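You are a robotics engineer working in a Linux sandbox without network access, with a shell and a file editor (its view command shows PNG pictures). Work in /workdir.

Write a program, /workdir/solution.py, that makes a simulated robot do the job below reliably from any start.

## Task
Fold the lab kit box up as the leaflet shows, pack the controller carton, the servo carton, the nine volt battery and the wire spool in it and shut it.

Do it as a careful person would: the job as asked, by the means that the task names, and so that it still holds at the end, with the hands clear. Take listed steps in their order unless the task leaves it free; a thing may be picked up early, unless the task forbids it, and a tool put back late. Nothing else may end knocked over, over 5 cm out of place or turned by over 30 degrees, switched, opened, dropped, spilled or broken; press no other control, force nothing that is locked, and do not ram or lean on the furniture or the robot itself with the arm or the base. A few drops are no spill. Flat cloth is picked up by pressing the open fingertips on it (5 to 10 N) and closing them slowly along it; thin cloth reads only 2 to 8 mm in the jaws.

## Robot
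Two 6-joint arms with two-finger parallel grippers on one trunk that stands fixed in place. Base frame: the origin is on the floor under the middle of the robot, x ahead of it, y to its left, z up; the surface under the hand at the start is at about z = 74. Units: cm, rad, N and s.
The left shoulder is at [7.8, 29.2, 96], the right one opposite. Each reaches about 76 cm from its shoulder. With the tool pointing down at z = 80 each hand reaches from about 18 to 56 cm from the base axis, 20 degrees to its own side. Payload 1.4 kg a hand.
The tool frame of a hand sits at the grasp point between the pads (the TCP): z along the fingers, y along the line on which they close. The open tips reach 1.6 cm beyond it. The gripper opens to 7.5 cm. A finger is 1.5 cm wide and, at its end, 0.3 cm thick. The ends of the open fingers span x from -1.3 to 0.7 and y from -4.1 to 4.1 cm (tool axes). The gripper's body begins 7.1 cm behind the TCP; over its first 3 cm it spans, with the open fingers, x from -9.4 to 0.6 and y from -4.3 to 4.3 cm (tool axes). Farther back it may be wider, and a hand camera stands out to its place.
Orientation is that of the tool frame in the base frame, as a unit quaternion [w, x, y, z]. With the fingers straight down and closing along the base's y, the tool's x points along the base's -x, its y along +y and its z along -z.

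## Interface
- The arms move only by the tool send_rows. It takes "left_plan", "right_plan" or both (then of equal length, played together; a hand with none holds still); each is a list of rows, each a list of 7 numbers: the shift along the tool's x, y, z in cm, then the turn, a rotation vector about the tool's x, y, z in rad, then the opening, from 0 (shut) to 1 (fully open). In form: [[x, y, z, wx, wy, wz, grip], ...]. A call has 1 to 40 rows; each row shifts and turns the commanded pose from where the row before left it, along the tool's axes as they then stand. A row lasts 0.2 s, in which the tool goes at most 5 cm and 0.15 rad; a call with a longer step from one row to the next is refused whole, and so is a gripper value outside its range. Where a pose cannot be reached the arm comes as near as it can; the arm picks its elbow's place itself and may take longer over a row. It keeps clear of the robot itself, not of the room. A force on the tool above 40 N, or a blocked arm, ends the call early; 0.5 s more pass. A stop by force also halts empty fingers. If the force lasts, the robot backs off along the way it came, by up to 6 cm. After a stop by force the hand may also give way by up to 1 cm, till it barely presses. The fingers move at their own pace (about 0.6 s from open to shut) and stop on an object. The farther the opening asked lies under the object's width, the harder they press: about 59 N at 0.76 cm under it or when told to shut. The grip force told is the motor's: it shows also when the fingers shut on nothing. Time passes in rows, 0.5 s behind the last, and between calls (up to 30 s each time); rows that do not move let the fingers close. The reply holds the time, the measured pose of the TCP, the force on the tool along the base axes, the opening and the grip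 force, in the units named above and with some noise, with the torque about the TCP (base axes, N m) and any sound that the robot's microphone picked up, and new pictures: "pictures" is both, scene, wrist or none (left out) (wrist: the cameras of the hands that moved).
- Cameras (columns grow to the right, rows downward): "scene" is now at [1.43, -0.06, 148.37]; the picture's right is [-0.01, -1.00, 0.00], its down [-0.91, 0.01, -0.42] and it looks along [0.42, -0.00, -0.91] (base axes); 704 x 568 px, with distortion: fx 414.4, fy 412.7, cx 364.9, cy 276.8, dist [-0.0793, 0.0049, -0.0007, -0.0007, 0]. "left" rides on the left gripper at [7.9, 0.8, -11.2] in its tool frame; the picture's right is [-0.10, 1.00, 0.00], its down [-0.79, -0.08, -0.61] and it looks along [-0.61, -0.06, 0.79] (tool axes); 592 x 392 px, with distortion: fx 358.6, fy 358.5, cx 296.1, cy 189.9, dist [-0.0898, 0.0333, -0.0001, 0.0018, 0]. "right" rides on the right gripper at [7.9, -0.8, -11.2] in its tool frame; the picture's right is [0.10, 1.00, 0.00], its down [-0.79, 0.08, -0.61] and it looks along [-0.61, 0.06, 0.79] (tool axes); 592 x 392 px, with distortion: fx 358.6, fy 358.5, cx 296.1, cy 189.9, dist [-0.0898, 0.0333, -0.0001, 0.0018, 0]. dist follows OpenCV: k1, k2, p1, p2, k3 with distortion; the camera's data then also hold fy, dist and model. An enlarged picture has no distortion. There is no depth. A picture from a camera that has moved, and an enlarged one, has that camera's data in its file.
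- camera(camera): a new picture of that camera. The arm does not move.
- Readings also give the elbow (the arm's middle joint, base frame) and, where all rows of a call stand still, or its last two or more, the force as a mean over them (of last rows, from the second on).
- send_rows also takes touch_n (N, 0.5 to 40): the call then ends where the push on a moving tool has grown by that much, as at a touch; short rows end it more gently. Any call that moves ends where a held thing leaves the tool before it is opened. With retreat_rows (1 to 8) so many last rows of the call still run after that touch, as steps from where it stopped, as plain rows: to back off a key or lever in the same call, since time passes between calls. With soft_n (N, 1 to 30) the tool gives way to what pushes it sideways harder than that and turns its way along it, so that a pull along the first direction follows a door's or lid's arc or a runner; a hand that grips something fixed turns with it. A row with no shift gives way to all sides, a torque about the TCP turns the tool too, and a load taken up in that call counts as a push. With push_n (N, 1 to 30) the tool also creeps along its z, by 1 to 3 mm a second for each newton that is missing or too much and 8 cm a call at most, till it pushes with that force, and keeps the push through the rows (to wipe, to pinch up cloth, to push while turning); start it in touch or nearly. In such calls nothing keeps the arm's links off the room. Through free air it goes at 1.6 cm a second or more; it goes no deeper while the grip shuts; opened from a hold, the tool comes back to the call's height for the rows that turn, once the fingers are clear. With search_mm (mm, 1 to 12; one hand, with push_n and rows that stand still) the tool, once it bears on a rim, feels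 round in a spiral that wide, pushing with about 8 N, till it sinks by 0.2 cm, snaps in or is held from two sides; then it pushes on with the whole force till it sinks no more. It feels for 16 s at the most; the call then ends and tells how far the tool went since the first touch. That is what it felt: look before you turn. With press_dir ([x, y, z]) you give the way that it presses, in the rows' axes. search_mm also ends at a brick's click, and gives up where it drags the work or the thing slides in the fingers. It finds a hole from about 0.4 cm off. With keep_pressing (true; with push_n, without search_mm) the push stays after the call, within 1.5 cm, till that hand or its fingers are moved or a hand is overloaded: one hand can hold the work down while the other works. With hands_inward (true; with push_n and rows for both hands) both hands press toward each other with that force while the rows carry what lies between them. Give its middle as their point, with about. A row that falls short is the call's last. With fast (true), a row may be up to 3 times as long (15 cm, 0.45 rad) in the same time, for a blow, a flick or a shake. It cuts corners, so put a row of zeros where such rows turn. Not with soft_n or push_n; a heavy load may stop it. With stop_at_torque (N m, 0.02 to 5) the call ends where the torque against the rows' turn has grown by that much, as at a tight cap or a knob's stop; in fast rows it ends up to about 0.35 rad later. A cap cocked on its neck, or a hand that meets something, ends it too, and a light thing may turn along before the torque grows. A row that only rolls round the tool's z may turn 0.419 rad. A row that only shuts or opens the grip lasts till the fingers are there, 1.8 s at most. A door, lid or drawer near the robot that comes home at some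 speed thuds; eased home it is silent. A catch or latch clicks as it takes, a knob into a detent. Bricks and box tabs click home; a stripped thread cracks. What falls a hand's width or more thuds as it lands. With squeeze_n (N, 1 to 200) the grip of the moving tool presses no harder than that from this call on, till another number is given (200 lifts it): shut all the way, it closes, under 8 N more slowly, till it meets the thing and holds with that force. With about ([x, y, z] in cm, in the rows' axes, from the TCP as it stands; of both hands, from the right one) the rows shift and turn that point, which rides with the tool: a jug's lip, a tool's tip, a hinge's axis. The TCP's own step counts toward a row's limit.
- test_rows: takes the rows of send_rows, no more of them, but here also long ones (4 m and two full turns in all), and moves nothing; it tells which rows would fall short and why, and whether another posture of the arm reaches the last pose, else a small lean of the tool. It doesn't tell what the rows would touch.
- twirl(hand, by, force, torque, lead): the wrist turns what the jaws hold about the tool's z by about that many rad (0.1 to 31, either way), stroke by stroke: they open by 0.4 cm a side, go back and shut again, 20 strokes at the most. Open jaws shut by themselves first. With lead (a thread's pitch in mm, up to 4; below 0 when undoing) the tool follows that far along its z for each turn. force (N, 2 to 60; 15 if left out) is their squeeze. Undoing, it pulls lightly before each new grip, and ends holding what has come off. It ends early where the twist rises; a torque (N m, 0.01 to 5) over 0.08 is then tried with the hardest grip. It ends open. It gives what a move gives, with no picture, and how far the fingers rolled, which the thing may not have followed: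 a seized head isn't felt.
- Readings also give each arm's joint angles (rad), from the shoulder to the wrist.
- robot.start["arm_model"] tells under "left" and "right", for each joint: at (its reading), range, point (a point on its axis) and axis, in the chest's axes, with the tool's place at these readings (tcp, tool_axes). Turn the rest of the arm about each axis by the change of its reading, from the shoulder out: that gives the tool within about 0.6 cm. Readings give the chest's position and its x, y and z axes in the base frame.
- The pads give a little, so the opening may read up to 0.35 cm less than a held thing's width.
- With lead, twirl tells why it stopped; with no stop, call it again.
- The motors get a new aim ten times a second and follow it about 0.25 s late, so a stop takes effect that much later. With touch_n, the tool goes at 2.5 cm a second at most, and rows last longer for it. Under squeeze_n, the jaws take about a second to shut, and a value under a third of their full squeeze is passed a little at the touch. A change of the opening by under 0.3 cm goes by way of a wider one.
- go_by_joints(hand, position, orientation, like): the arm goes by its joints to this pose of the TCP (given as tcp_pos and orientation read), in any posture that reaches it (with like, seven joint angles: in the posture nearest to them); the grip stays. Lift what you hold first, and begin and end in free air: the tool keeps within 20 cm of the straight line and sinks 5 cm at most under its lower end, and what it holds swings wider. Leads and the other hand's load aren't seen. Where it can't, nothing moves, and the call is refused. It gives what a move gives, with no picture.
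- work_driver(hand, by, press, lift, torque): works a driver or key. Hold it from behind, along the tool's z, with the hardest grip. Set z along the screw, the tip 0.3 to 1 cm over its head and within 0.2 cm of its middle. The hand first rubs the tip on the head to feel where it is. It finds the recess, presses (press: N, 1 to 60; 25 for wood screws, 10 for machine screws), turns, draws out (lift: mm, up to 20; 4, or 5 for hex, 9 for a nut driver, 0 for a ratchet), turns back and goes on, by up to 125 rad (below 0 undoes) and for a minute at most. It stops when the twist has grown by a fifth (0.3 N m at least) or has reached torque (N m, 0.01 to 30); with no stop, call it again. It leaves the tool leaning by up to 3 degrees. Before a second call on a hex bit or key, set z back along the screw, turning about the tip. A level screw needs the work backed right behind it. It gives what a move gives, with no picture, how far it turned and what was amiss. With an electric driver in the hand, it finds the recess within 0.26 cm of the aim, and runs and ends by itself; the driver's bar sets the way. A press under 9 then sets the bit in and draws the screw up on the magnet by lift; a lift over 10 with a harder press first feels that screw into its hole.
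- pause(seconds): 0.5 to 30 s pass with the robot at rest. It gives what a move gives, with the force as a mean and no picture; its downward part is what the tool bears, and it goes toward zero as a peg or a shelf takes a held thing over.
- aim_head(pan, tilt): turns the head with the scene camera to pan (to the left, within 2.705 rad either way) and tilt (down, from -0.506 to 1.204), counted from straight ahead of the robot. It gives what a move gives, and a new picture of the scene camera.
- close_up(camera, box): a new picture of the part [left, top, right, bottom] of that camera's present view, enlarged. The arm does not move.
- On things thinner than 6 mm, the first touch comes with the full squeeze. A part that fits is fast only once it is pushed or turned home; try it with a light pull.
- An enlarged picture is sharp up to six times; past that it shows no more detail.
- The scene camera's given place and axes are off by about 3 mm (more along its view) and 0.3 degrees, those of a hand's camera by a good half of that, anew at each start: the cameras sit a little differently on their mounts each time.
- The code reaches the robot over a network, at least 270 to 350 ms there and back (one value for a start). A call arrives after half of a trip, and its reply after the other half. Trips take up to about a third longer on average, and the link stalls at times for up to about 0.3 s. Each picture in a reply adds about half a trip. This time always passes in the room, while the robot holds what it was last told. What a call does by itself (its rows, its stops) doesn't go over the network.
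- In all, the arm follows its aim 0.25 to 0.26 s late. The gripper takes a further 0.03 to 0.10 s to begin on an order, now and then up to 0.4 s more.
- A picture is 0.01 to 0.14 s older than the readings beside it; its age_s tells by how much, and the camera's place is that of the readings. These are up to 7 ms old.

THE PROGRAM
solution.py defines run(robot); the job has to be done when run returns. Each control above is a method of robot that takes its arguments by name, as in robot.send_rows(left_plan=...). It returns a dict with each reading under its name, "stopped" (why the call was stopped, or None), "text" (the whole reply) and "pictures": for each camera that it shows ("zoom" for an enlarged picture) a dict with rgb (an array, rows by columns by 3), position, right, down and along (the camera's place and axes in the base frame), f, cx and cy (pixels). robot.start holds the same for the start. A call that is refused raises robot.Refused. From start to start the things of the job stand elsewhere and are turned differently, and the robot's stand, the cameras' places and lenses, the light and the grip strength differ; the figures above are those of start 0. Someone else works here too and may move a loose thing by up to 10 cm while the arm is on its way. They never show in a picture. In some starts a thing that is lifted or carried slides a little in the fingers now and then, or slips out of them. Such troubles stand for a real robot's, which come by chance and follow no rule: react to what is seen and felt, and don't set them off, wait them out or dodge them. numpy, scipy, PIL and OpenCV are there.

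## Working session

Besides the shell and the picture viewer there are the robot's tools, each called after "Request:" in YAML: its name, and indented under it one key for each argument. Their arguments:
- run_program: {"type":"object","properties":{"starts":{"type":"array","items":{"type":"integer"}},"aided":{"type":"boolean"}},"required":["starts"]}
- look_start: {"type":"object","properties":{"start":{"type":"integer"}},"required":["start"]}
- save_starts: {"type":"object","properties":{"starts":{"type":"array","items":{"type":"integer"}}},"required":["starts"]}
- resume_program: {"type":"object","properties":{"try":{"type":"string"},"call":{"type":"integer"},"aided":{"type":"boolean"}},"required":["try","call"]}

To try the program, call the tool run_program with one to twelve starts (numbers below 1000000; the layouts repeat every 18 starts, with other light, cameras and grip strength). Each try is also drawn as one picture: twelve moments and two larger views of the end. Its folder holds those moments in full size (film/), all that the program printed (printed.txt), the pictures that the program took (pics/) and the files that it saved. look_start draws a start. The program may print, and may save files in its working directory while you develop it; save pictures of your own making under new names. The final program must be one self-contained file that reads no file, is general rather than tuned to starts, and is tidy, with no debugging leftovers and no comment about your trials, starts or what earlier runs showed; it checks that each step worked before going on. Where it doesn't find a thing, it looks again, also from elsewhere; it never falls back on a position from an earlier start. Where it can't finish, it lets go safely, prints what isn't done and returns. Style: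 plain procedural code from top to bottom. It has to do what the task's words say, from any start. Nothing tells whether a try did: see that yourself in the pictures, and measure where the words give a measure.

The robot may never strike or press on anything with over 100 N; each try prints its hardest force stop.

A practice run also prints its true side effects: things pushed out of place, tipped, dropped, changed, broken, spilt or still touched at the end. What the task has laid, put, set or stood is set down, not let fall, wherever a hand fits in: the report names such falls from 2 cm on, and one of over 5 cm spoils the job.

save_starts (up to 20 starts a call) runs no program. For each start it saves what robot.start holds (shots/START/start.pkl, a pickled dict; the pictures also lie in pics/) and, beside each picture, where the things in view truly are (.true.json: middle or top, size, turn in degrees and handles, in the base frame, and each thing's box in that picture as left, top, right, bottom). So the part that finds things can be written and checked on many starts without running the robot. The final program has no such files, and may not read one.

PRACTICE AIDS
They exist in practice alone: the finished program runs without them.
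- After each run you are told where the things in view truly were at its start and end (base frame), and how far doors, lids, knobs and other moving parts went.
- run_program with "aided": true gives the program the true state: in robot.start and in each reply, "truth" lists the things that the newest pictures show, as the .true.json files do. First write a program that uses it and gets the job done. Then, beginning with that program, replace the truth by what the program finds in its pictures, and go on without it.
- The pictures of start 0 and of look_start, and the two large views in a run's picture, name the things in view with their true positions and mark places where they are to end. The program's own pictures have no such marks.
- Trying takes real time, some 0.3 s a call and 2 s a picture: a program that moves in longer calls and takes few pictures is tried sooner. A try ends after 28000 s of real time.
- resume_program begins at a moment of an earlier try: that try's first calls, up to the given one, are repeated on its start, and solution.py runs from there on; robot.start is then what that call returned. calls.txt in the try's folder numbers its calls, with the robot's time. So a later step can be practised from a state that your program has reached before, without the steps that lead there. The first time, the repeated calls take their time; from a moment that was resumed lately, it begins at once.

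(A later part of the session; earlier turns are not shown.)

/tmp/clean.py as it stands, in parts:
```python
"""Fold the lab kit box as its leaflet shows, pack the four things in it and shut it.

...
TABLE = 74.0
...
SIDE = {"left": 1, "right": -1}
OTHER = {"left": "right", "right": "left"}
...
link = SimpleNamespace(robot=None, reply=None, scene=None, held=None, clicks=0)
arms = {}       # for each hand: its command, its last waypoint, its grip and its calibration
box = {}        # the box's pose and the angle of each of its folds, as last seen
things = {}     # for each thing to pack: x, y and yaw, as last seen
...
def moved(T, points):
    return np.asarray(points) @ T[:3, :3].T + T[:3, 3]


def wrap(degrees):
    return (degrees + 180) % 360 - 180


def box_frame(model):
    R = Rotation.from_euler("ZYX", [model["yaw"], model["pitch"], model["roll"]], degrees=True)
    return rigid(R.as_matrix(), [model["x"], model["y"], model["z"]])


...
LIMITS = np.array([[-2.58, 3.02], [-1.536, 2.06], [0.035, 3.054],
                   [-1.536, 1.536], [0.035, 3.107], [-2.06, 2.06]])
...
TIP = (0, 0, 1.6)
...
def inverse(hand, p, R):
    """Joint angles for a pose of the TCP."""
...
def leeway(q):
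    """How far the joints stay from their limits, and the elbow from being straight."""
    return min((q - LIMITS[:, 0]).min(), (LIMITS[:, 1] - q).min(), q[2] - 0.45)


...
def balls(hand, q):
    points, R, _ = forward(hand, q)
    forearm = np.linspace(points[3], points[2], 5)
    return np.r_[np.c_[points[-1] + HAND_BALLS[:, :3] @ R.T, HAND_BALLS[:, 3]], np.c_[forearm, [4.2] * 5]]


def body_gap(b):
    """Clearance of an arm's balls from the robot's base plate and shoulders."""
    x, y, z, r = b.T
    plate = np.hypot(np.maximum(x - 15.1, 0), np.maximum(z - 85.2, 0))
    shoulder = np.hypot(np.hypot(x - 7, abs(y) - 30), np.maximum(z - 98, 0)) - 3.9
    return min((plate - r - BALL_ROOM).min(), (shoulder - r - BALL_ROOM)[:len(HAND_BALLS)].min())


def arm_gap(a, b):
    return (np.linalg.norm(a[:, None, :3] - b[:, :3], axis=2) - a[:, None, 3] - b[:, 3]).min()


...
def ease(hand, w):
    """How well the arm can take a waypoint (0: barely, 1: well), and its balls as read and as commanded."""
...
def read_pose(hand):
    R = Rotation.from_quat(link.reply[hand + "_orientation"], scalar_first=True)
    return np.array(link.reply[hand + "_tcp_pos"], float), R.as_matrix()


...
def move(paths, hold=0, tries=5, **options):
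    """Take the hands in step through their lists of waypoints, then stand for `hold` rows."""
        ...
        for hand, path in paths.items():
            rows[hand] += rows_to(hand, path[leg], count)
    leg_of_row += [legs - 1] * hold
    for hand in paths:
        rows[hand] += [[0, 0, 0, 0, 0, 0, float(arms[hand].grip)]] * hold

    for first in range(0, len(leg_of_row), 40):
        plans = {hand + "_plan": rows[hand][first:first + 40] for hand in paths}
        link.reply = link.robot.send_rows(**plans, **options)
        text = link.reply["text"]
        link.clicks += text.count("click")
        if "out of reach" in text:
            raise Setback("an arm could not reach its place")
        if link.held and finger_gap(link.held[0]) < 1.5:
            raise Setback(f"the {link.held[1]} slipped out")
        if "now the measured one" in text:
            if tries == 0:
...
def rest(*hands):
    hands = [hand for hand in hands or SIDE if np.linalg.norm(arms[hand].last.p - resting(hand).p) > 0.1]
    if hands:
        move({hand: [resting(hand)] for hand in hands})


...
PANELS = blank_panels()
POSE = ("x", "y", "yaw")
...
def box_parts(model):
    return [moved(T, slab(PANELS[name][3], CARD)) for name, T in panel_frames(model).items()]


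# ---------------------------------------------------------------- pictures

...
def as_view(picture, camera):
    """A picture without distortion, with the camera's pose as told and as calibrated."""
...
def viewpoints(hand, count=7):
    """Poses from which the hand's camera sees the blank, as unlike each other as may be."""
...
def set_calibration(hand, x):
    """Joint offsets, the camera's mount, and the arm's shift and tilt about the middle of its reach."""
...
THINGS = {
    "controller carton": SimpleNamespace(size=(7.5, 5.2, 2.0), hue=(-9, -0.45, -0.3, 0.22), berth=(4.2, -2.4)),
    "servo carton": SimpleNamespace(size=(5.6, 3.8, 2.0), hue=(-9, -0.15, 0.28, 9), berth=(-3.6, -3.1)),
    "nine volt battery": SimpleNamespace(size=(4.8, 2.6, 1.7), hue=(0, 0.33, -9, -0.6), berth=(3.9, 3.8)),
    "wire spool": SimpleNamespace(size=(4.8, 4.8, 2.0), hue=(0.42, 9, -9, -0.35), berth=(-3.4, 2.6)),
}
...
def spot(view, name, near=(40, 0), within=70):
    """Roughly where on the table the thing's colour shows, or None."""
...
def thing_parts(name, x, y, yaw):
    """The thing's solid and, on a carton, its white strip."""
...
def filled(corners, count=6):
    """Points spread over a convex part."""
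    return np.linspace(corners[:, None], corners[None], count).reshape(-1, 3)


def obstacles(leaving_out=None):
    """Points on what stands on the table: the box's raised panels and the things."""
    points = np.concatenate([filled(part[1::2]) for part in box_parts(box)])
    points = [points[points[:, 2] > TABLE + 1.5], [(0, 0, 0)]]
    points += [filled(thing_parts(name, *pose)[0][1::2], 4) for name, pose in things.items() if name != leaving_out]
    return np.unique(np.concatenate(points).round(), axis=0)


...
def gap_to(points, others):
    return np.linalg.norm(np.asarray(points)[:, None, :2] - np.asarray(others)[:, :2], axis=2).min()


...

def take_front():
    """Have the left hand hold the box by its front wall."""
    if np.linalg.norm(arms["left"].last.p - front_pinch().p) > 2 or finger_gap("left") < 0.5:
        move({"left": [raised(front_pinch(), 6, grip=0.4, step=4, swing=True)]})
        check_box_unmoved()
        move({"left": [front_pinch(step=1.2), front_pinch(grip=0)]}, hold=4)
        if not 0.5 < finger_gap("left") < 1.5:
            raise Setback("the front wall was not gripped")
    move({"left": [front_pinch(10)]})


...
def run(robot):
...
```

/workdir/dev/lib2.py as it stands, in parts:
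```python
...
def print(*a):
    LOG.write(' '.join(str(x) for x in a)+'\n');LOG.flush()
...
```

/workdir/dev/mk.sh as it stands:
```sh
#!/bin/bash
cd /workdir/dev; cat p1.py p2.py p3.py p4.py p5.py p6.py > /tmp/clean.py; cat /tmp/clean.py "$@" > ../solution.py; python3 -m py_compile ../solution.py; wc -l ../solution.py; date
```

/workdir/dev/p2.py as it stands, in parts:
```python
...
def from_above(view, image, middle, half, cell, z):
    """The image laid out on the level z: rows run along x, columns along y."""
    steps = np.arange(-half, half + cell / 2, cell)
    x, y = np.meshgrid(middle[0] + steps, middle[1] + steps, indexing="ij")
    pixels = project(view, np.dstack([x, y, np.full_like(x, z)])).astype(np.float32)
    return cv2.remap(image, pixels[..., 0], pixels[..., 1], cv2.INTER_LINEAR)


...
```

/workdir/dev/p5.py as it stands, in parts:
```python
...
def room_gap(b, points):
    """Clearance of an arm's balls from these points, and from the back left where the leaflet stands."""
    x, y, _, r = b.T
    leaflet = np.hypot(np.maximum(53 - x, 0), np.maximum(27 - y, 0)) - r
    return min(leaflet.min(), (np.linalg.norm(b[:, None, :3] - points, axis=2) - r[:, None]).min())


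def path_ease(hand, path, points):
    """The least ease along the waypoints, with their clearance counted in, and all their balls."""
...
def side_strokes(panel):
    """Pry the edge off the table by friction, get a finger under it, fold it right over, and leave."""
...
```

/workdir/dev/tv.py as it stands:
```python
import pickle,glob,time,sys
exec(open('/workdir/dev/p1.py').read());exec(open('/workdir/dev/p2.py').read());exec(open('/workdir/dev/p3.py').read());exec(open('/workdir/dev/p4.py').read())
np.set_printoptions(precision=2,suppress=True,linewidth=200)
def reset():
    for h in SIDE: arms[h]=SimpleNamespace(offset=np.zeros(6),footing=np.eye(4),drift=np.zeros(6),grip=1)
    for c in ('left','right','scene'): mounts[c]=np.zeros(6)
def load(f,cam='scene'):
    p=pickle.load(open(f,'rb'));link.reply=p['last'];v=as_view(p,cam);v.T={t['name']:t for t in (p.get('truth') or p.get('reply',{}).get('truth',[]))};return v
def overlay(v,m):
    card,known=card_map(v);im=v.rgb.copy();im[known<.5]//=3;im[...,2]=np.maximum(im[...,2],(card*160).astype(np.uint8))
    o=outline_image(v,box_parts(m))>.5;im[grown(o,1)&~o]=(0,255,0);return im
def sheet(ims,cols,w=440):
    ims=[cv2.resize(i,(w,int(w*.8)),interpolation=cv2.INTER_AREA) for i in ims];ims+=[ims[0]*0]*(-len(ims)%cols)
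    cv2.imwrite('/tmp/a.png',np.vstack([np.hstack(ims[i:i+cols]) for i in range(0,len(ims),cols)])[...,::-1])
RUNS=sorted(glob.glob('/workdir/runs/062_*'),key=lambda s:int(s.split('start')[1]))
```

```bash
cd /workdir/dev; mv dry.py old/dry_old.py; cat > dry.py <<'E'
"""dry run: python3 dry.py layouts..."""
import sys,json,pickle,time,inspect,collections
exec(open('/tmp/clean.py').read())
np.set_printoptions(precision=1,suppress=True,linewidth=200)
STEPS='calibrate clear_table raise_sides fold_ears roll_front seat_tabs lift_lid fold_wing fold_flap bring_for_shutting pack shut_lid recover'.split()
def where():
    f=sys._getframe(1);out=[]
    while f:
        n=f.f_code.co_name
        if n not in('move','send_rows','where','run','<module>','go','check','<lambda>','carry2'): out.append('%s:%d'%(n,f.f_lineno))
        f=f.f_back
    return '<'.join(out[:2])
class Fake:
    class Refused(Exception): pass
    def __init__(s,start):
        s.start=start;s.pose={h:(np.array(start[h+'_tcp_pos'],float),Rotation.from_quat(start[h+'_orientation'],scalar_first=True).as_matrix()) for h in SIDE};s.t=0;s.bad=collections.OrderedDict();s.calls=0
    def reply(s):
        s.calls+=1
        r={'text':'click click','time_s':s.t}
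        for h,(p,R) in s.pose.items(): r[h+'_tcp_pos']=p;r[h+'_orientation']=Rotation.from_matrix(R).as_quat(scalar_first=True)
        return r
    def note(s,k,v):
        key=(where(),k);s.bad[key]=min(v,s.bad.get(key,99))
    def send_rows(s,**k):
        n=max(len(k.get(h+'_plan',[])) for h in SIDE);s.t+=n*.2+1
        pts=obstacles(link.held[1] if link.held else None);w=where()
        for i in range(n):
            B={}
            for h in SIDE:
                if h+'_plan' in k:
                    r=k[h+'_plan'][i];p,R=s.pose[h];s.pose[h]=(p+R@r[:3],R@Rotation.from_rotvec(r[3:6]).as_matrix())
                    assert np.linalg.norm(r[:3])<=5 and np.linalg.norm(r[3:6])<=.15 and 0<=r[6]<=1,(r,w)
                q=inverse(h,*s.pose[h]);B[h]=balls(h,q)
                if h+'_plan' in k:
                    l=leeway(q)
                    if l<.03: s.note(h[0]+' leeway j%d'%np.argmin(np.minimum(q-LIMITS[:,0],LIMITS[:,1]-q)),l)
                    g=body_gap(B[h])
                    if g<.3: s.note(h[0]+' body',g)
                    b=B[h];lf=(np.hypot(np.maximum(53-b[:,0],0),np.maximum(27-b[:,1],0))-b[:,3]).min()
                    if lf<0: s.note(h[0]+' leaflet',lf)
                    free=not np.any(arms[h].last.force) and not np.any(s.force[h])
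                    if free:
                        d=(np.linalg.norm(b[:,None,:3]-pts,axis=2)-b[:,None,3]).min(axis=1);j=2+np.argmin(d[2:])
                        if d[j]<0: s.note(h[0]+' obst ball%d'%j,d[j])
                        if w.startswith('rest') and i>1 and d[:2].min()<.3: s.note(h[0]+' tip',d[:2].min())
                        if link.held and link.held[0]==h and (arms[h].last.p[2]>TABLE+3):
                            c=s.pose[h][0]+s.pose[h][1]@TIP;e=np.linalg.norm((pts-c)[:,:2],axis=1)<5
                            if e.any() and c[2]-.5<pts[e,2].max(): s.note(h[0]+' load',c[2]-.5-pts[e,2].max())
            g=arm_gap(B['left'],B['right'])
            if g<5: s.note('arms',g)
        for h in SIDE: s.force[h]=arms[h].last.force
        return s.reply()
    force={h:np.zeros(3) for h in SIDE}
    def go_by_joints(s,hand,position,orientation,like):
        s.pose[hand]=(np.array(position),Rotation.from_quat(orientation,scalar_first=True).as_matrix());s.t+=3;return s.reply()
    def pause(s,seconds): s.t+=seconds;return s.reply()
def finger_gap(hand):
    n=sys._getframe(1).f_code.co_name
    if n=='pick': return THINGS[sys._getframe(1).f_locals['name']].size[1]-.1
    if n=='take_front': return .9 if arms['left'].grip==0 else 3
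    return 3 if link.held else .2
def miss(h): return np.zeros(3)
def look(*f): link.robot.t+=2
def locate(name): rest();link.robot.t+=2;return True
def seen_by_hand(h,name): return things[name].copy()
carry0=carry
def carry(hand,path,place,opening):
    name=link.held[1];g=arms[hand].last;M=place.R@g.R.T;old=things[name].copy()
    carry0(hand,path,place,opening)
    things[name]=np.r_[place.p[:2],wrap(things[name][2]+np.degrees(np.arctan2(M[1,0],M[0,0])))]
    if V_: print('   carry',name,hand,old,'->',things[name],'tilt %.0f'%np.degrees(np.arccos(-g.R[2,2])))
slide0=slide
def slide(hand,pinch,way):
    for m in way:
        P=np.concatenate([filled(p) for p in box_parts(m)]);P=P[P[:,2]<TABLE+2.3]
        for n,pose in things.items():
            g=gap_to(P,filled(thing_parts(n,*pose)[0][::2],4))
            if g<1.5: link.robot.note('sweeps '+n,g)
        P=np.concatenate([filled(p) for p in box_parts(m)])
        g=np.hypot(np.maximum(P[:,0]-15.1,0),np.maximum(P[:,2]-85.2,0)).min()
        if g<.5: link.robot.note('box on plate',g)
        g=np.hypot(np.maximum(50-P[:,0],0),np.maximum(30-P[:,1],0)).min()
        if g<.5: link.robot.note('box on leaflet',g)
    if V_ and sys._getframe(1).f_code.co_name=='drag_to': print('   slide',hand,np.array([way[0][k] for k in POSE]),np.array([way[-1][k] for k in POSE]))
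    slide0(hand,pinch,way)
plan0=plan_side
def plan_side(side):
    t=time.time();r=plan0(side)
    if V_: print('   plan',side,'%.2f'%r[0],r[1],'%.0fs'%(time.time()-t))
    return r
def calibrate():
    T={t['name']:t for t in json.load(open('/workdir/shots/%d/pics/000_scene.true.json'%N))['things']}
    b=T['lab kit box'];box.update(x=b['centre'][0],y=b['centre'][1],yaw=b['yaw'])
    for n in THINGS:
        if n in T: things[n]=np.r_[T[n]['centre'][:2],T[n]['yaw']]
        else:
            for c in('left','right'):
                for t in json.load(open('/workdir/shots/%d/pics/000_%s.true.json'%(N,c)))['things']:
                    if t['name']==n: things[n]=np.r_[t['centre'][:2],t['yaw']]
        if n not in things: things[n]=np.array([30.,-44,0]);print('   (made up',n,')')
    link.scene=as_view(link.robot.start['pictures']['scene'],'scene')
    for hand in SIDE:
        for w in viewpoints(hand): move({hand:[w]},hold=1)
        rest(hand)
def recover(): raise SystemExit
V_=1
for N in map(int,sys.argv[1:]):
    things.clear();box.clear();link.held=None;link.clicks=0;t0=time.time()
    R_=Fake(pickle.load(open('/workdir/shots/%d/start.pkl'%N,'rb')));print('== layout',N)
    try: run(R_)
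    except SystemExit: pass
    print('   sim %.0f s, %d calls, cpu %.0f'%(R_.t,R_.calls,time.time()-t0))
    for (w,k),v in R_.bad.items(): print('   !',w,k,'%.2f'%v)
E
./mk.sh; timeout 550 python3 dry.py 17 2>&1 | tail -70
```

```text
1508 ../solution.py
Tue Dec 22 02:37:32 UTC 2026
== layout 17
the servo carton was not gripped
   sim 78 s, 22 calls, cpu 1
```

```bash
cd /workdir/dev; python3 - <<'E'
s=open('dry.py').read()
s=s.replace("""    if n=='pick': return THINGS[sys._getframe(1).f_locals['name']].size[1]-.1""","""    if n=='<genexpr>': return THINGS[sys._getframe(2).f_locals['name']].size[1]-.1""")
open('dry.py','w').write(s)
E
timeout 550 python3 dry.py 17 2>&1 | tail -70
```

```text
== layout 17
   carry servo carton left [45.9 29.2 92. ] -> [43. 46. 92.] tilt 0
   carry wire spool right [ 43.7 -24.8 -83. ] -> [ 43. -41. -83.] tilt 0
   carry nine volt battery right [ 34.3 -15.4  24. ] -> [ 31. -41.  24.] tilt 0
   plan left 1.00 left 1s
   plan right 1.00 right 1s
   plan right 0.56 right 3s
   slide left [ 42.3   5.2 -85. ] [ 40.   0. -90.]
   plan right 0.35 right 2s
   slide left [ 40.   0. -90.] [  37.    4. -180.]
   carry controller carton left [ 34.1  37.4 147. ] -> [ 35.1   6.8 174. ] tilt 0
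   carry servo carton left [43. 46. 92.] -> [ 42.9   6.7 174. ] tilt 0
   carry nine volt battery right [ 31. -41.  24.] -> [34.7  0.6 -6. ] tilt 0
   carry wire spool right [ 43. -41. -83.] -> [ 42.1   1.1 174. ] tilt 0
The box is folded, packed and shut.
   sim 876 s, 217 calls, cpu 31
   ! note:23<rest:362 l leaflet -0.26
   ! note:23<swing_ear:1145 l leaflet -2.82
   ! note:23<fold_wing:1341 r obst ball2 -0.37
   ! note:23<fold_flap:1363 r obst ball9 -0.04
   ! note:23<carry:906 l leaflet -1.47
```

```bash
cd /workdir/dev; sed -i "s/('move','send_rows','where',/('move','note','send_rows','where',/" dry.py; (OMP_NUM_THREADS=1 timeout 570 python3 dry.py 0 1 2 3 4 5 6 7 8 > /tmp/d1.txt 2>&1 &) ; OMP_NUM_THREADS=1 timeout 570 python3 dry.py 9 10 11 12 13 14 15 16 > /tmp/d2.txt 2>&1; sleep 30; cat /tmp/d1.txt /tmp/d2.txt | grep -v "carry.*-> \[ *[34][0-9]\.[0-9] *-\?[0-9]\.[0-9 ] " | grep -v "fold_wing:1341\|fold_flap:1363\|swing_ear:1145.*leaflet\|The box is" | cut -c1-130
```

```text
== layout 0
   carry servo carton left [26.7 33.4 98. ] -> [31. 43. 98.] tilt 0
   carry controller carton left [47.5 33.2  7. ] -> [43. 37.  7.] tilt 36
   carry wire spool right [ 42.8 -32.7  70. ] -> [ 31. -41.  70.] tilt 0
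   carry nine volt battery right [ 23.8 -18.6   8. ] -> [ 43. -41.   8.] tilt 0
   plan left 0.88 left 1s
   plan right 1.00 right 1s
   plan left 0.47 left 2s
   slide right [ 34.6   5.3 -63. ] [ 40.   0. -90.]
   plan left 0.35 left 3s
   slide left [ 40.   0. -90.] [  37.    4. -180.]
   sim 892 s, 223 calls, cpu 35
   ! hold_down:975<raise_side:1106 l body -1.43
   ! raise_side:1110<raise_sides:1131 l body -0.41
   ! slide:81<drag_to:1027 box on plate 0.00
   ! rest:362<drag_to:1030 l leaflet -0.26
   ! pick:894<pack:1396 l leaflet -0.13
   ! carry:906<carry:69 l leaflet -0.07
== layout 1
   carry nine volt battery right [  36.8  -27.4 -122. ] -> [  31.  -41. -122.] tilt 0
   carry wire spool right [ 53.8 -24.2  45. ] -> [ 43. -41.  45.] tilt 0
   carry servo carton left [ 28.6  23.3 162. ] -> [ 31.  40. 162.] tilt 0
   carry controller carton left [46.8 19.  73. ] -> [43. 40. 73.] tilt 12
   plan left 1.00 left 1s
   plan right 1.00 right 1s
   plan right 0.19 right 3s
   slide left [ 44.2  -3.1 -90. ] [ 40.   0. -90.]
   plan right 0.35 right 4s
   slide left [ 40.   0. -90.] [  37.    4. -180.]
   sim 890 s, 223 calls, cpu 37
   ! calibrate:103 l leaflet -0.91
   ! drag_to:1022<raise_sides:1127 l leaflet -0.17
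   ! rest:362<drag_to:1030 l leaflet -0.26
   ! carry:906<carry:69 l leaflet -0.02
== layout 2
   carry nine volt battery right [ 24.7 -34.5 154. ] -> [ 43. -41. 154.] tilt 0
   carry servo carton left [30.4 27.1 51. ] -> [43. 43. 21.] tilt 0
   carry wire spool right [  33.4  -26.3 -180. ] -> [  31.  -43. -180.] tilt 0
   plan left 1.00 left 1s
   plan right 0.88 right 1s
   plan right 0.46 right 3s
   slide left [ 40.1   1.2 -56. ] [ 40.   0. -90.]
   plan right 0.35 right 3s
   slide left [ 40.   0. -90.] [  37.    4. -180.]
   sim 864 s, 217 calls, cpu 36
   ! rest:362<drag_to:1030 l leaflet -0.26
   ! pick:894<pack:1396 l leaflet -0.20
   ! carry:906<carry:69 l leaflet -2.84
== layout 3
   carry wire spool right [ 29.2 -37.  -41. ] -> [ 31. -41. -41.] tilt 0
   carry nine volt battery right [ 32.  -20.6 -46. ] -> [  43.  -41. -106.] tilt 0
   carry servo carton left [ 24.7   7.1 138. ] -> [ 28.  40. 138.] tilt 0
   plan left -9.00 None 1s
   plan right -1.67 right 2s
   plan left -9.00 None 1s
   slide right [  48.7   -3.6 -151. ] [ 40.   0. -90.]
   plan left 0.35 left 4s
   slide left [ 40.   0. -90.] [  37.    4. -180.]
   sim 882 s, 217 calls, cpu 39
   ! calibrate:103 l leaflet -3.00
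   ! rest:362<calibrate:104 l leaflet -0.77
   ! hold_down:973<raise_side:1106 l leaflet -3.72
   ! hold_down:973<raise_side:1106 l leeway j3 -0.20
   ! hold_down:975<raise_side:1106 l leeway j3 -0.02
   ! raise_side:1110<raise_sides:1131 arms 1.23
   ! raise_side:1111<raise_sides:1131 arms 4.08
   ! raise_side:1113<raise_sides:1131 arms 4.30
   ! let_up:980<raise_side:1116 l leeway j3 -0.20
   ! rest:362<let_up:981 l leeway j3 -0.10
   ! rest:362<let_up:981 l leaflet -4.14
   ! rest:362<drag_to:1030 l leaflet -0.26
== layout 4
   carry servo carton left [37.2 29.2 87. ] -> [31. 40. 87.] tilt 0
   carry nine volt battery right [ 32.7 -24.4 -99. ] -> [ 31. -41. -99.] tilt 0
   carry controller carton left [ 28.7  24.  -66. ] -> [ 43.  43. -66.] tilt 0
   carry wire spool right [  24.1  -21.4 -148. ] -> [  43.  -41. -148.] tilt 0
   plan left -9.00 None 1s
   plan right -2.73 right 2s
   plan left -9.00 None 1s
   slide left [  47.2    4.6 -172. ] [ 40.   0. -90.]
   plan left 0.35 left 4s
   slide left [ 40.   0. -90.] [  37.    4. -180.]
   sim 900 s, 223 calls, cpu 41
   ! hold_down:973<raise_side:1106 l leaflet -2.62
   ! raise_side:1107<raise_sides:1131 arms 3.60
   ! raise_side:1109<raise_sides:1131 arms 3.38
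   ! raise_side:1110<raise_sides:1131 arms -0.27
   ! raise_side:1111<raise_sides:1131 arms 1.26
   ! raise_side:1112<raise_sides:1131 arms 3.07
   ! raise_side:1113<raise_sides:1131 arms -0.14
   ! raise_side:1114<raise_sides:1131 arms 0.07
   ! rest:362<raise_side:1115 arms 4.35
   ! rest:362<let_up:981 l leaflet -2.47
   ! rest:362<drag_to:1030 l leaflet -0.26
== layout 5
   carry wire spool right [  38.9  -36.  -167. ] -> [  31.  -45. -167.] tilt 0
   carry nine volt battery right [ 30.3 -33.1 -35. ] -> [ 28. -41.  -5.] tilt 0
   carry nine volt battery right [ 28. -41.  -5.] -> [ 28. -41.  -5.] tilt 0
   carry nine volt battery right [ 28. -41.  -5.] -> [ 28. -41.  -5.] tilt 0
   carry nine volt battery right [ 28. -41.  -5.] -> [ 28. -41.  -5.] tilt 0
   carry nine volt battery right [ 28. -41.  -5.] -> [ 28. -41.  -5.] tilt 0
   carry nine volt battery right [ 28. -41.  -5.] -> [ 28. -41.  -5.] tilt 0
   carry nine volt battery right [ 28. -41.  -5.] -> [ 28. -41.  -5.] tilt 0
the table was not cleared
   sim 210 s, 66 calls, cpu 4
== layout 6
   carry nine volt battery right [ 35.8 -30.7 119. ] -> [ 31. -41. 119.] tilt 0
   carry wire spool right [  44.1  -29.2 -168. ] -> [  43.  -41. -168.] tilt 0
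   carry servo carton left [ 38.   20.1 109. ] -> [ 43.  40. 109.] tilt 0
   carry controller carton left [56.2 15.  65. ] -> [31. 37. 95.] tilt 12
   plan left 1.00 left 1s
   plan right 1.00 right 1s
   plan right 0.44 right 3s
   slide left [ 35.1  -6.3 -93. ] [ 40.   0. -90.]
   plan right 0.35 right 4s
   slide left [ 40.   0. -90.] [  37.    4. -180.]
   sim 889 s, 223 calls, cpu 39
   ! pick:882<set_aside:945 l leaflet -3.00
   ! carry:906<carry:69 l leaflet -3.00
   ! hold_down:975<raise_side:1106 r body -1.87
   ! raise_side:1110<raise_sides:1131 r body -1.83
   ! raise_side:1113<raise_sides:1131 r body -0.80
   ! rest:362<drag_to:1030 l leaflet -0.26
== layout 7
   carry servo carton left [46.3 22.8 -2. ] -> [28. 46. 28.] tilt 0
   carry nine volt battery right [  39.9  -20.6 -133. ] -> [  31.  -41. -133.] tilt 0
   carry wire spool right [ 24.1 -18.   99. ] -> [ 43. -41.  99.] tilt 0
   plan left 1.00 left 1s
   plan right 1.00 right 1s
   plan right 0.81 right 1s
   slide left [  35.4    4.4 -107. ] [  37.    4. -180.]
   sim 853 s, 212 calls, cpu 27
   ! slide:81<drag_to:1027 box on plate 0.00
   ! rest:362<drag_to:1030 l leaflet -0.26
   ! carry:906<carry:69 l leaflet -0.44
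== layout 8
   carry wire spool right [  28.2  -30.6 -121. ] -> [  31.  -41. -121.] tilt 0
   carry controller carton left [43.7 29.3 39. ] -> [31. 40. 39.] tilt 12
   carry servo carton left [  20.6   25.9 -111. ] -> [  43.   40. -171.] tilt 24
   carry nine volt battery right [ 45.4 -23.6  74. ] -> [ 43. -41.  74.] tilt 0
   plan left 0.88 left 1s
   plan right 1.00 right 1s
   plan left 0.58 left 3s
   slide right [ 36.1   4.1 -62. ] [ 40.   0. -90.]
   plan left 0.35 left 3s
   slide left [ 40.   0. -90.] [  37.    4. -180.]
   sim 886 s, 223 calls, cpu 39
   ! hold_down:975<raise_side:1106 l body -0.14
   ! slide:81<drag_to:1027 box on plate 0.13
   ! rest:362<drag_to:1030 l leaflet -0.26
   ! pick:894<pack:1396 l leaflet -0.20
   ! carry:906<carry:69 l leaflet -2.15
== layout 9
   carry wire spool right [  43.2  -27.1 -128. ] -> [  28.  -41. -128.] tilt 0
   carry controller carton left [ 43.4  23.7 143. ] -> [ 31.  40. 143.] tilt 0
   carry servo carton left [27.4 22.5 31. ] -> [43. 40. 31.] tilt 0
   plan left 1.00 left 1s
   plan right 0.88 right 1s
   plan right 0.27 right 3s
   slide left [  32.2   -0.6 -103. ] [ 40.   0. -90.]
   plan right 0.35 right 4s
   slide left [ 40.   0. -90.] [  37.    4. -180.]
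   sim 868 s, 217 calls, cpu 36
   ! hold_down:975<raise_side:1106 r body -2.27
   ! raise_side:1110<raise_sides:1131 r body -1.55
   ! raise_side:1113<raise_sides:1131 r body -0.77
   ! slide:81<drag_to:1027 box on plate 0.00
   ! rest:362<drag_to:1030 l leaflet -0.26
   ! carry:906<carry:69 l leaflet -2.10
== layout 10
   carry controller carton left [  48.    35.5 -101. ] -> [  43.   40. -101.] tilt 12
   carry wire spool right [ 50.3 -26.4 127. ] -> [ 40. -41. 127.] tilt 0
   carry nine volt battery right [ 33.7 -25.5 -46. ] -> [ 31. -45. -46.] tilt 0
   carry servo carton left [ 52.7  19.9 -23. ] -> [ 31.  40. -23.] tilt 0
   plan left 1.00 left 2s
   plan right 1.00 right 2s
   plan right 0.26 right 3s
   plan right 0.26 right 3s
   slide left [ 40.1  -1.7 -92. ] [  37.    4. -180.]
   sim 871 s, 218 calls, cpu 32
   ! pick:882<set_aside:945 l leaflet -2.44
   ! carry:906<carry:69 l leaflet -4.06
   ! hold_down:975<raise_side:1106 l body -0.42
   ! raise_side:1110<raise_sides:1131 l body -0.34
   ! rest:362<drag_to:1030 l leaflet -0.26
== layout 11
   carry nine volt battery right [  54.4  -23.6 -152. ] -> [ 31. -41. 178.] tilt 0
   carry wire spool right [  50.8  -11.2 -136. ] -> [  43.  -41. -136.] tilt 0
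   plan left 0.88 left 1s
   plan right 1.00 right 1s
   plan left 0.51 left 3s
   slide right [ 32.3  10.5 -77. ] [ 40.   0. -90.]
   plan left 0.35 left 3s
   slide left [ 40.   0. -90.] [  37.    4. -180.]
   sim 858 s, 211 calls, cpu 38
   ! carry:906<carry:69 r leeway j3 0.02
   ! hold_down:975<raise_side:1106 l body -2.12
   ! raise_side:1110<raise_sides:1131 l body -1.60
   ! raise_side:1113<raise_sides:1131 l body -0.74
   ! slide:81<drag_to:1027 box on plate 0.00
   ! slide:83<drag_to:1027 box on leaflet 0.49
   ! rest:362<drag_to:1030 l leaflet -0.26
   ! carry:906<carry:69 l leaflet -1.82
== layout 12
   carry controller carton left [ 26.   29.9 -31. ] -> [ 31.  40. -31.] tilt 0
   carry nine volt battery right [ 28.4 -22.1  94. ] -> [ 31. -41.  94.] tilt 0
   carry wire spool right [ 18.5 -21.3  73. ] -> [ 43. -41. 133.] tilt 36
   carry servo carton left [ 18.9  19.  168. ] -> [ 43.  40. 108.] tilt 24
   plan left 1.00 left 2s
   plan right 1.00 right 1s
   plan right 0.32 right 3s
   slide left [  37.2   -2.6 -100. ] [ 40.   0. -90.]
   plan right 0.35 right 3s
   slide left [ 40.   0. -90.] [  37.    4. -180.]
   sim 889 s, 223 calls, cpu 42
   ! pick:894<set_aside:945 r body -0.22
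   ! pick:896<set_aside:945 r body -0.22
   ! carry:906<carry:69 r body -0.08
   ! pick:882<set_aside:945 l body 0.11
   ! pick:894<set_aside:945 l body -0.19
   ! pick:896<set_aside:945 l body -0.19
   ! carry:906<carry:69 l body 0.13
   ! rest:362<drag_to:1030 l leaflet -0.26
   ! carry:906<carry:69 l leaflet -0.52
== layout 13
   carry servo carton left [  36.7   33.1 -162. ] -> [  31.   40. -162.] tilt 0
   carry controller carton left [  45.9   30.2 -180. ] -> [  43.   43. -180.] tilt 24
   carry nine volt battery right [  41.3  -24.3 -106. ] -> [  31.  -41. -106.] tilt 0
   carry wire spool right [ 30. -20. 171.] -> [ 43. -41. 171.] tilt 0
   plan left 0.43 left 1s
   plan right 0.67 right 1s
   plan left 0.20 left 1s
   slide right [  39.     5.3 -133. ] [ 40.   0. -90.]
   plan left 0.35 left 4s
   slide left [ 40.   0. -90.] [  37.    4. -180.]
   sim 885 s, 223 calls, cpu 37
   ! rest:362<drag_to:1030 l leaflet -0.26
   ! carry:906<carry:69 l leaflet -0.86
== layout 14
   carry nine volt battery right [ 29.4 -27.6 153. ] -> [ 31. -41. 153.] tilt 0
   carry wire spool right [ 21.  -22.7 137. ] -> [ 43. -43. 137.] tilt 12
   carry servo carton left [  42.    19.5 -138. ] -> [  43.   40. -138.] tilt 0
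   plan left 1.00 left 1s
   plan right 1.00 right 1s
   plan right 0.57 right 3s
   slide left [ 38.9  -3.6 -79. ] [ 40.   0. -90.]
   plan right 0.35 right 3s
   slide left [ 40.   0. -90.] [  37.    4. -180.]
   sim 864 s, 217 calls, cpu 35
   ! carry:906<carry:69 l leaflet -2.13
   ! rest:362<drag_to:1030 l leaflet -0.26
== layout 15
   carry servo carton left [  32.6   29.4 -101. ] -> [  28.   40. -101.] tilt 0
   carry wire spool right [ 25.4 -23.9  53. ] -> [ 43. -41.  53.] tilt 0
   carry nine volt battery right [ 21.4  -7.1 169. ] -> [ 31. -41. 169.] tilt 12
   plan left -9.00 None 1s
   plan right -0.60 right 1s
   plan left -9.00 None 1s
   slide left [  40.     3.8 -166. ] [ 40.   0. -90.]
   plan left 0.35 left 4s
   slide left [ 40.   0. -90.] [  37.    4. -180.]
   sim 883 s, 217 calls, cpu 40
   ! pick:882<set_aside:945 r body 0.05
   ! hold_down:973<raise_side:1106 l leaflet -1.12
   ! raise_side:1110<raise_sides:1131 arms 3.76
   ! raise_side:1112<raise_sides:1131 r body -0.52
   ! rest:362<let_up:981 l leaflet -0.46
   ! rest:362<drag_to:1030 l leaflet -0.26
== layout 16
   carry wire spool right [ 26.9 -29.3 -98. ] -> [ 31. -45. -98.] tilt 0
   carry servo carton left [  27.8   23.7 -111. ] -> [  31.   40. -111.] tilt 0
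   carry controller carton left [  34.2   14.1 -178. ] -> [ 43.  40. 122.] tilt 0
   plan left 1.00 left 1s
   plan right 1.00 right 1s
   plan right 0.55 right 4s
   slide left [ 39.3  -4.5 -69. ] [ 40.   0. -90.]
   plan right 0.35 right 3s
   slide left [ 40.   0. -90.] [  37.    4. -180.]
   sim 872 s, 217 calls, cpu 36
   ! rest:362<drag_to:1030 l leaflet -0.26
```

```bash
cd /workdir/dev; python3 - <<'E'
exec(open('tv.py').read())
import json
reset()
ims=[]
for N in range(18):
    s=pickle.load(open('/workdir/shots/%d/start.pkl'%N,'rb'));link.reply=s
    v=as_view(s['pictures']['scene'],'scene')
    im=from_above(v,v.rgb,(50,0),70,0.4,TABLE)[::-1,::-1].copy()
    def px(x,y): return int((70-y)/.4),int((120-x)/.4)
    cv2.line(im,px(53,27),px(53,70),(255,0,0),1);cv2.line(im,px(53,27),px(100,27),(255,0,0),1)
    im=im[40:290];cv2.putText(im,str(N),(5,20),0,.7,(255,255,0),2);ims.append(im)
cv2.imwrite('/tmp/a.png',np.vstack([np.hstack(ims[i:i+5]+[ims[0]*0]*(5-len(ims[i:i+5]))) for i in range(0,18,5)])[...,::-1])
print([ (t['name']) for t in json.load(open('/workdir/shots/12/pics/000_scene.true.json'))['things'] if 'lab kit' not in t['name']], json.load(open('/workdir/shots/12/pics/000_scene.true.json')).keys())
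E
```

```text
['controller carton', 'servo carton', 'nine volt battery', 'wire spool'] dict_keys(['time_s', 'things'])
```

View /tmp/a.png

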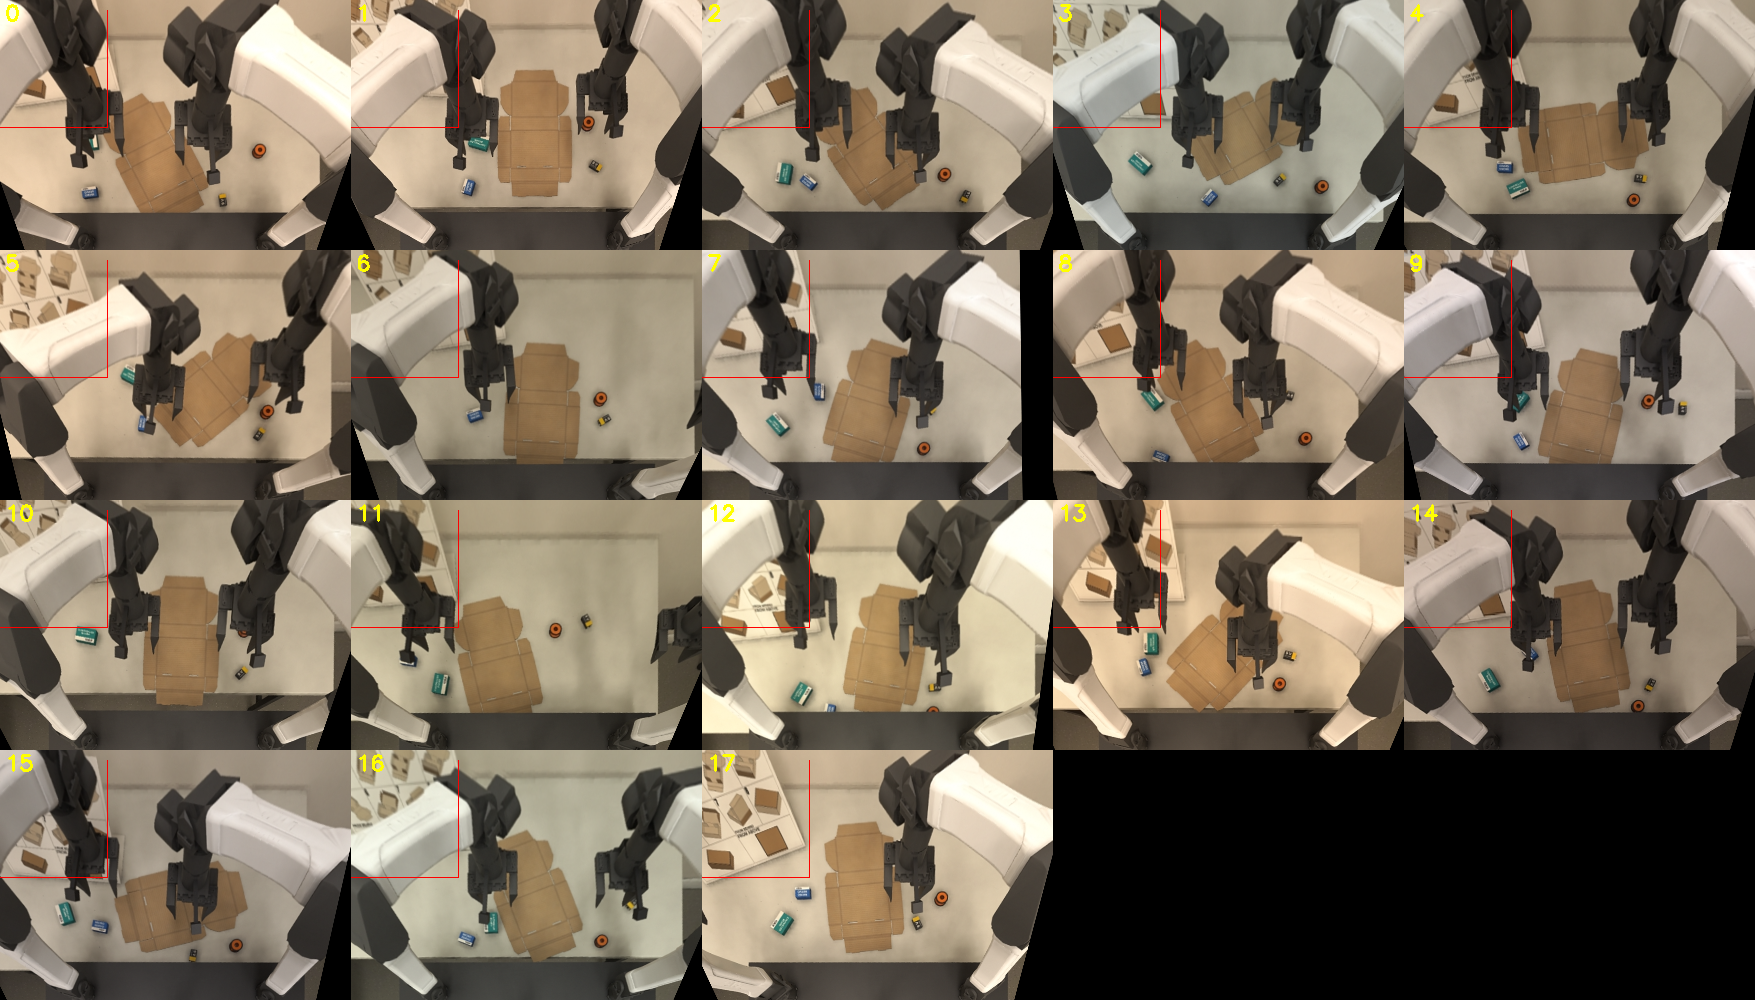

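```bash
cd /workdir/dev; python3 - <<'E'
s=open('p5.py').read()
s=s.replace("""    x, y, _, r = b.T
    leaflet = np.hypot(np.maximum(53 - x, 0), np.maximum(27 - y, 0)) - r""","""    x, y, z, r = b.T
    leaflet = np.hypot(np.maximum(0.87 * (50 - x) + 0.5 * (z - TABLE), 0), np.maximum(27 - y, 0)) - r""")
s=s.replace("where the leaflet stands","where the leaflet leans")
open('p5.py','w').write(s)
s=open('dry.py').read()
s=s.replace("np.maximum(53-b[:,0],0)","np.maximum(.87*(50-b[:,0])+.5*(b[:,2]-TABLE),0)")
open('dry.py','w').write(s)
E
./mk.sh; cat > t14.py <<'E'
exec(open('/tmp/clean.py').read())
np.set_printoptions(precision=2,suppress=True,linewidth=200)
for h in SIDE: arms[h]=SimpleNamespace(grip=1);set_calibration(h,np.zeros(17))
def setb(p,up=None):
    box.update({n:0 for n in PANELS},x=p[0],y=p[1],yaw=p[2],z=TABLE,pitch=0,roll=0)
    if up: box.update({up+' side':93,up+' front ear':-42,up+' back ear':-42})
for side,up in(('left',None),('right','left')):
  for pose in [(40,0,-90),(38,0,-90),(38,0,-105),(38,4,-105),(38,-4,-90),(38,-6,-90),(38,4,-90),(38,0,-75)]:
    setb(pose,up);m,hand,panel,spot=plan_side(side)
    s=side_strokes(panel);pts=obstacles()
    path=[s.over[-1], s.lift[0], s.pry[0], s.pry[-2], s.lift[3], s.lift[-1], s.come[0]]
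    sc,sw=path_ease(hand,path,pts);e,b=ease(OTHER[hand],spot)
    T=np.linalg.inv(box_frame(box))
    print(side,pose,'%.2f'%m,hand,'crease',panel.crease[:2],'x',panel.R[:,0],'stroke %.2f'%sc,'| hold',moved(T,spot.p)[:2],'z',T[:3,:3]@spot.R[:,2],'x',T[:3,:3]@spot.R[:,0],'ease %.2f room %.2f gap %.1f %.1f body %.1f'%(e,room_gap(b[0,1:],pts),arm_gap(b[0],sw[0]),arm_gap(b[1],sw[1]),body_gap(b[1])))
E
python3 t14.py; grep -n "def fold_flat" -A32 st2.py | cut -c1-220 | head -50
```

```text
1508 ../solution.py
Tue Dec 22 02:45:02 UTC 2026
left (40, 0, -90) 1.00 left crease [-9.65  0.  ] x [ 0. -1.  0.] stroke 1.00 | hold [6. 0.] z [-0.37  0.06 -0.93] x [-0.52 -0.84  0.16] ease 1.56 room 34.51 gap 9.4 9.3 body 11.3
left (38, 0, -90) 1.00 left crease [-9.65  0.  ] x [ 0. -1.  0.] stroke 1.00 | hold [6. 0.] z [-0.39  0.42 -0.82] x [-0.56 -0.82 -0.15] ease 1.05 room 35.39 gap 10.7 14.2 body 1.5
left (38, 0, -105) 1.00 left crease [-9.65  0.  ] x [ 0. -1.  0.] stroke 1.00 | hold [6. 0.] z [-0.32  0.2  -0.93] x [-0.31 -0.95 -0.1 ] ease 2.19 room 35.17 gap 9.6 11.2 body 4.3
left (38, 4, -105) 1.00 left crease [-9.65  0.  ] x [ 0. -1.  0.] stroke 1.00 | hold [6. 0.] z [-0.33  0.18 -0.93] x [-0.25 -0.96 -0.1 ] ease 2.20 room 31.44 gap 9.6 11.6 body 4.3
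left (38, -4, -90) 1.00 left crease [-9.65  0.  ] x [ 0. -1.  0.] stroke 1.00 | hold [6. 0.] z [-0.36  0.45 -0.82] x [-0.62 -0.77 -0.15] ease 1.21 room 39.19 gap 9.9 12.8 body 1.4
left (38, -6, -90) 1.00 left crease [-9.65  0.  ] x [ 0. -1.  0.] stroke 1.00 | hold [6. 0.] z [-0.34  0.46 -0.82] x [-0.65 -0.75 -0.15] ease 1.26 room 41.10 gap 9.5 12.0 body 1.3
left (38, 4, -90) 1.00 left crease [-9.65  0.  ] x [ 0. -1.  0.] stroke 1.00 | hold [6. 0.] z [-0.27  0.26 -0.93] x [-0.49 -0.87 -0.1 ] ease 2.21 room 31.11 gap 8.9 11.2 body 5.1
left (38, 0, -75) 1.00 left crease [-9.65  0.  ] x [ 0. -1.  0.] stroke 1.00 | hold [6. 0.] z [-0.53  0.21 -0.82] x [ 0.34 -0.83 -0.44] ease 2.40 room 33.55 gap 9.0 8.8 body 10.2
right (40, 0, -90) 0.35 right crease [9.65 0.  ] x [ 0. -1.  0.] stroke 1.00 | hold [-6.  0.] z [ 0.38  0.43 -0.82] x [-0.86  0.48 -0.15] ease 0.36 room 0.47 gap 7.3 10.2 body 2.2
right (38, 0, -90) 0.45 right crease [9.65 0.  ] x [ 0. -1.  0.] stroke 1.00 | hold [-6.  0.] z [ 0.39  0.42 -0.82] x [-0.85  0.51 -0.15] ease 0.64 room 0.36 gap 7.5 10.4 body 0.5
right (38, 0, -105) 0.59 right crease [9.65 3.  ] x [ 0. -1.  0.] stroke 1.00 | hold [-6.  3.] z [ 0.53  0.21 -0.82] x [-0.84  0.28 -0.47] ease 0.90 room 0.49 gap 7.1 9.6 body 9.0
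right (38, 4, -105) 0.76 right crease [9.65 3.  ] x [ 0. -1.  0.] stroke 1.00 | hold [-6.  3.] z [ 0.52  0.25 -0.82] x [-0.85  0.22 -0.47] ease 1.00 room 0.61 gap 7.0 8.8 body 8.8
right (38, -4, -90) 0.46 right crease [ 9.65 -5.  ] x [ 0. -1.  0.] stroke 1.00 | hold [-6. -5.] z [ 0.42  0.39 -0.82] x [-0.82  0.56 -0.15] ease 1.29 room 0.61 gap 7.8 11.4 body -3.3
right (38, -6, -90) 0.55 right crease [ 9.65 -5.  ] x [ 0. -1.  0.] stroke 1.00 | hold [-6. -5.] z [ 0.43  0.38 -0.82] x [-0.8   0.58 -0.15] ease 1.15 room 0.52 gap 8.0 12.0 body -3.3
right (38, 4, -90) 0.38 right crease [9.65 3.  ] x [ 0. -1.  0.] stroke 1.00 | hold [-6.  3.] z [ 0.36  0.45 -0.82] x [-0.52 -0.64 -0.57] ease 1.32 room 0.43 gap 6.0 8.6 body 4.8
right (38, 0, -75) 0.74 right crease [9.65 0.  ] x [ 0.   -0.98  0.21] stroke 0.98 | hold [-6.  0.] z [ 0.49  0.3  -0.82] x [-0.7  -0.43 -0.57] ease 2.08 room 0.71 gap 7.3 10.4 body 2.5
9:def fold_flat(h,c,d,L,R0,o,hp,HR,over,k=1.,Fo=3.5,wait=30,tag=''):
10-    c=np.array(c,float);d=np.array(d,float);off=(.6*np.sign(np.round(-R0[2,0],2)),.25*np.sign(-R0[:,1]@d),1.6)
11-    def P(r,z,t,Fr=0,Fz=0,v=.5): return W(c+r*d+z*Z,lean(d,t)@R0,off,k*(-Fr*d+Fz*Z),g=0,v=v)
12-    def arc(a,r,t,Fr,Ft,v=.4):
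13-        x,n=cs(a);return P(r*x-.14*n,r*n+.14-.14*x,t,Fr*x+Ft*n,-Fr*n+Ft*x,v)
14-    move(**{h:[P(L+1.2,7,5,v=3),P(L+1.2,1.2,5,v=2),P(L+1.2,0,5,0,-2,.35),P(L,0,5,6,-3,.4)]},tag=tag+' in')
15-    move(**{h:[arc(0,L,5,13,-2),arc(3,L,5,13,1.5,.3),arc(15,L,5,13,4.5,.3),arc(26,L,5,13,5,.3),arc(40,L,5,12,5,.3)],o:[W(hp,HR,F=5*k*d-22*Z)]},hold=3,tag=tag+' lift')
16-    move(**{h:[arc(28,L+.3,5,0,0,1),P(L+1.3,1.2,10,v=1),P(L+1.1,.1,10,0,-1)],o:W(hp,HR,F=3*k*d-20*Z)},tag=tag+' out')
17-    move(**{h:[P(L-.2,.1,10,3,0,.5),arc(8,L-.3,15,7,2.5),arc(22,L-.4,25,7,4),P(L*.52,L*.47,25,6,0),arc(80,L-1.1,25,0,3.5,.6)]},tag=tag+' up')
18-    move(**{h:[arc(a,L-1.1,t,0,3.5,.7) for a,t in ((100,25),(120,20),(135,15)) if a<over]+[arc(over,L-1.1,10,0,Fo,.7)],o:W(hp,HR,F=-12*Z)},hold=wait,tag=tag+' over')
19-    move(**{h:[arc(a,L-1.1,t,0,0,1.2) for a,t in ((125,15),(100,20),(70,20)) if a<over]+[P(2,8,20,v=2)]},tag=tag+' rel')
20-
21-def az(a): return frame([0,0,-1],[*cs(a),0])
22-def away(h): return A((30,36*SIDE[h],90),lean((0,SIDE[h],0),10)@az(180),v=4.5,j=True,g=0)
23-def shift(h,name,to):
24-    t=S['T'][name];p=np.array([*t['centre'][:2],74.25]);to=np.array([*to,74.25])
25-    R=max((az(t['yaw']+k) for k in (0,180)),key=lambda R:ik(h,p,R)[1])
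26-    move(**{h:[A(p+8*Z,R,g=1,j=True,v=4),A(p,R,v=1.5)]});move(**{h:[A(p,R,g=0)]},hold=4,tag='grip '+name,squeeze_n=25)
27-    move(**{h:[A(p+3*Z,R),A(to+3*Z,az(180)),A(to,az(180),v=1)]});move(**{h:[A(to,az(180),g=1)]*4+[A(to+8*Z,az(180))]},squeeze_n=200)
28-def drag(h,p,R,poses):
29-    p=np.array(p,float);out=np.array([np.sign(p[0])*.3,0,0])
30-    move(**{h:[W(p+out+6*Z,R,g=.4,j=True,v=4),W(p+out,R,v=1.2),W(p,R,g=0)]},hold=4,tag='take')
31-    for c,yaw in poses:
32-        S['box']=(np.array([*c,74.]),rz(yaw));move(**{h:W(p+.1*Z,R,v=1.2)},hold=2,tag='drag')
33-    move(**{h:[W(p,R,g=.35)]*4+[W(p+6*Z,R)]},tag='drop');rebox()
34-def ear(h,s,e,flip,skew,tilt,over=135,wait=20):
35-    c=np.array([9.65*s,7.31*e,0]);tag='lr'[s>0]+'fb'[e>0]+'e';M=lambda a:ry(3*s)@rz(s*e*a)
36-    R=lean((0,-e,0),tilt)@az(90*e*flip)
37-    def P(a,b,g,dz=0,v=1): return W(c+M(a)@(0,3.5*e,2.4)+dz*Z,M(b)@R,g=g,v=v)
38-    move(**{h:[dict(P(-3,skew,.45,6,4),j=True),P(-3,skew,.45,v=1.5),P(skew/2,skew,.2),P(skew/2,skew,.2),P(skew,skew,0)]},hold=3,tag=tag+' in')
39-    move(**{h:[P(a,a,0) for a in range(45,over+1,15)]},hold=wait,tag=tag)
40-    move(**{h:[P(a,a,0) for a in range(over-15,89,-15)]+[P(85,85,.3)]*3+[P(85,85,.3,6,2)]},tag=tag+' rel')
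41-def front(h,R0,steps):
```

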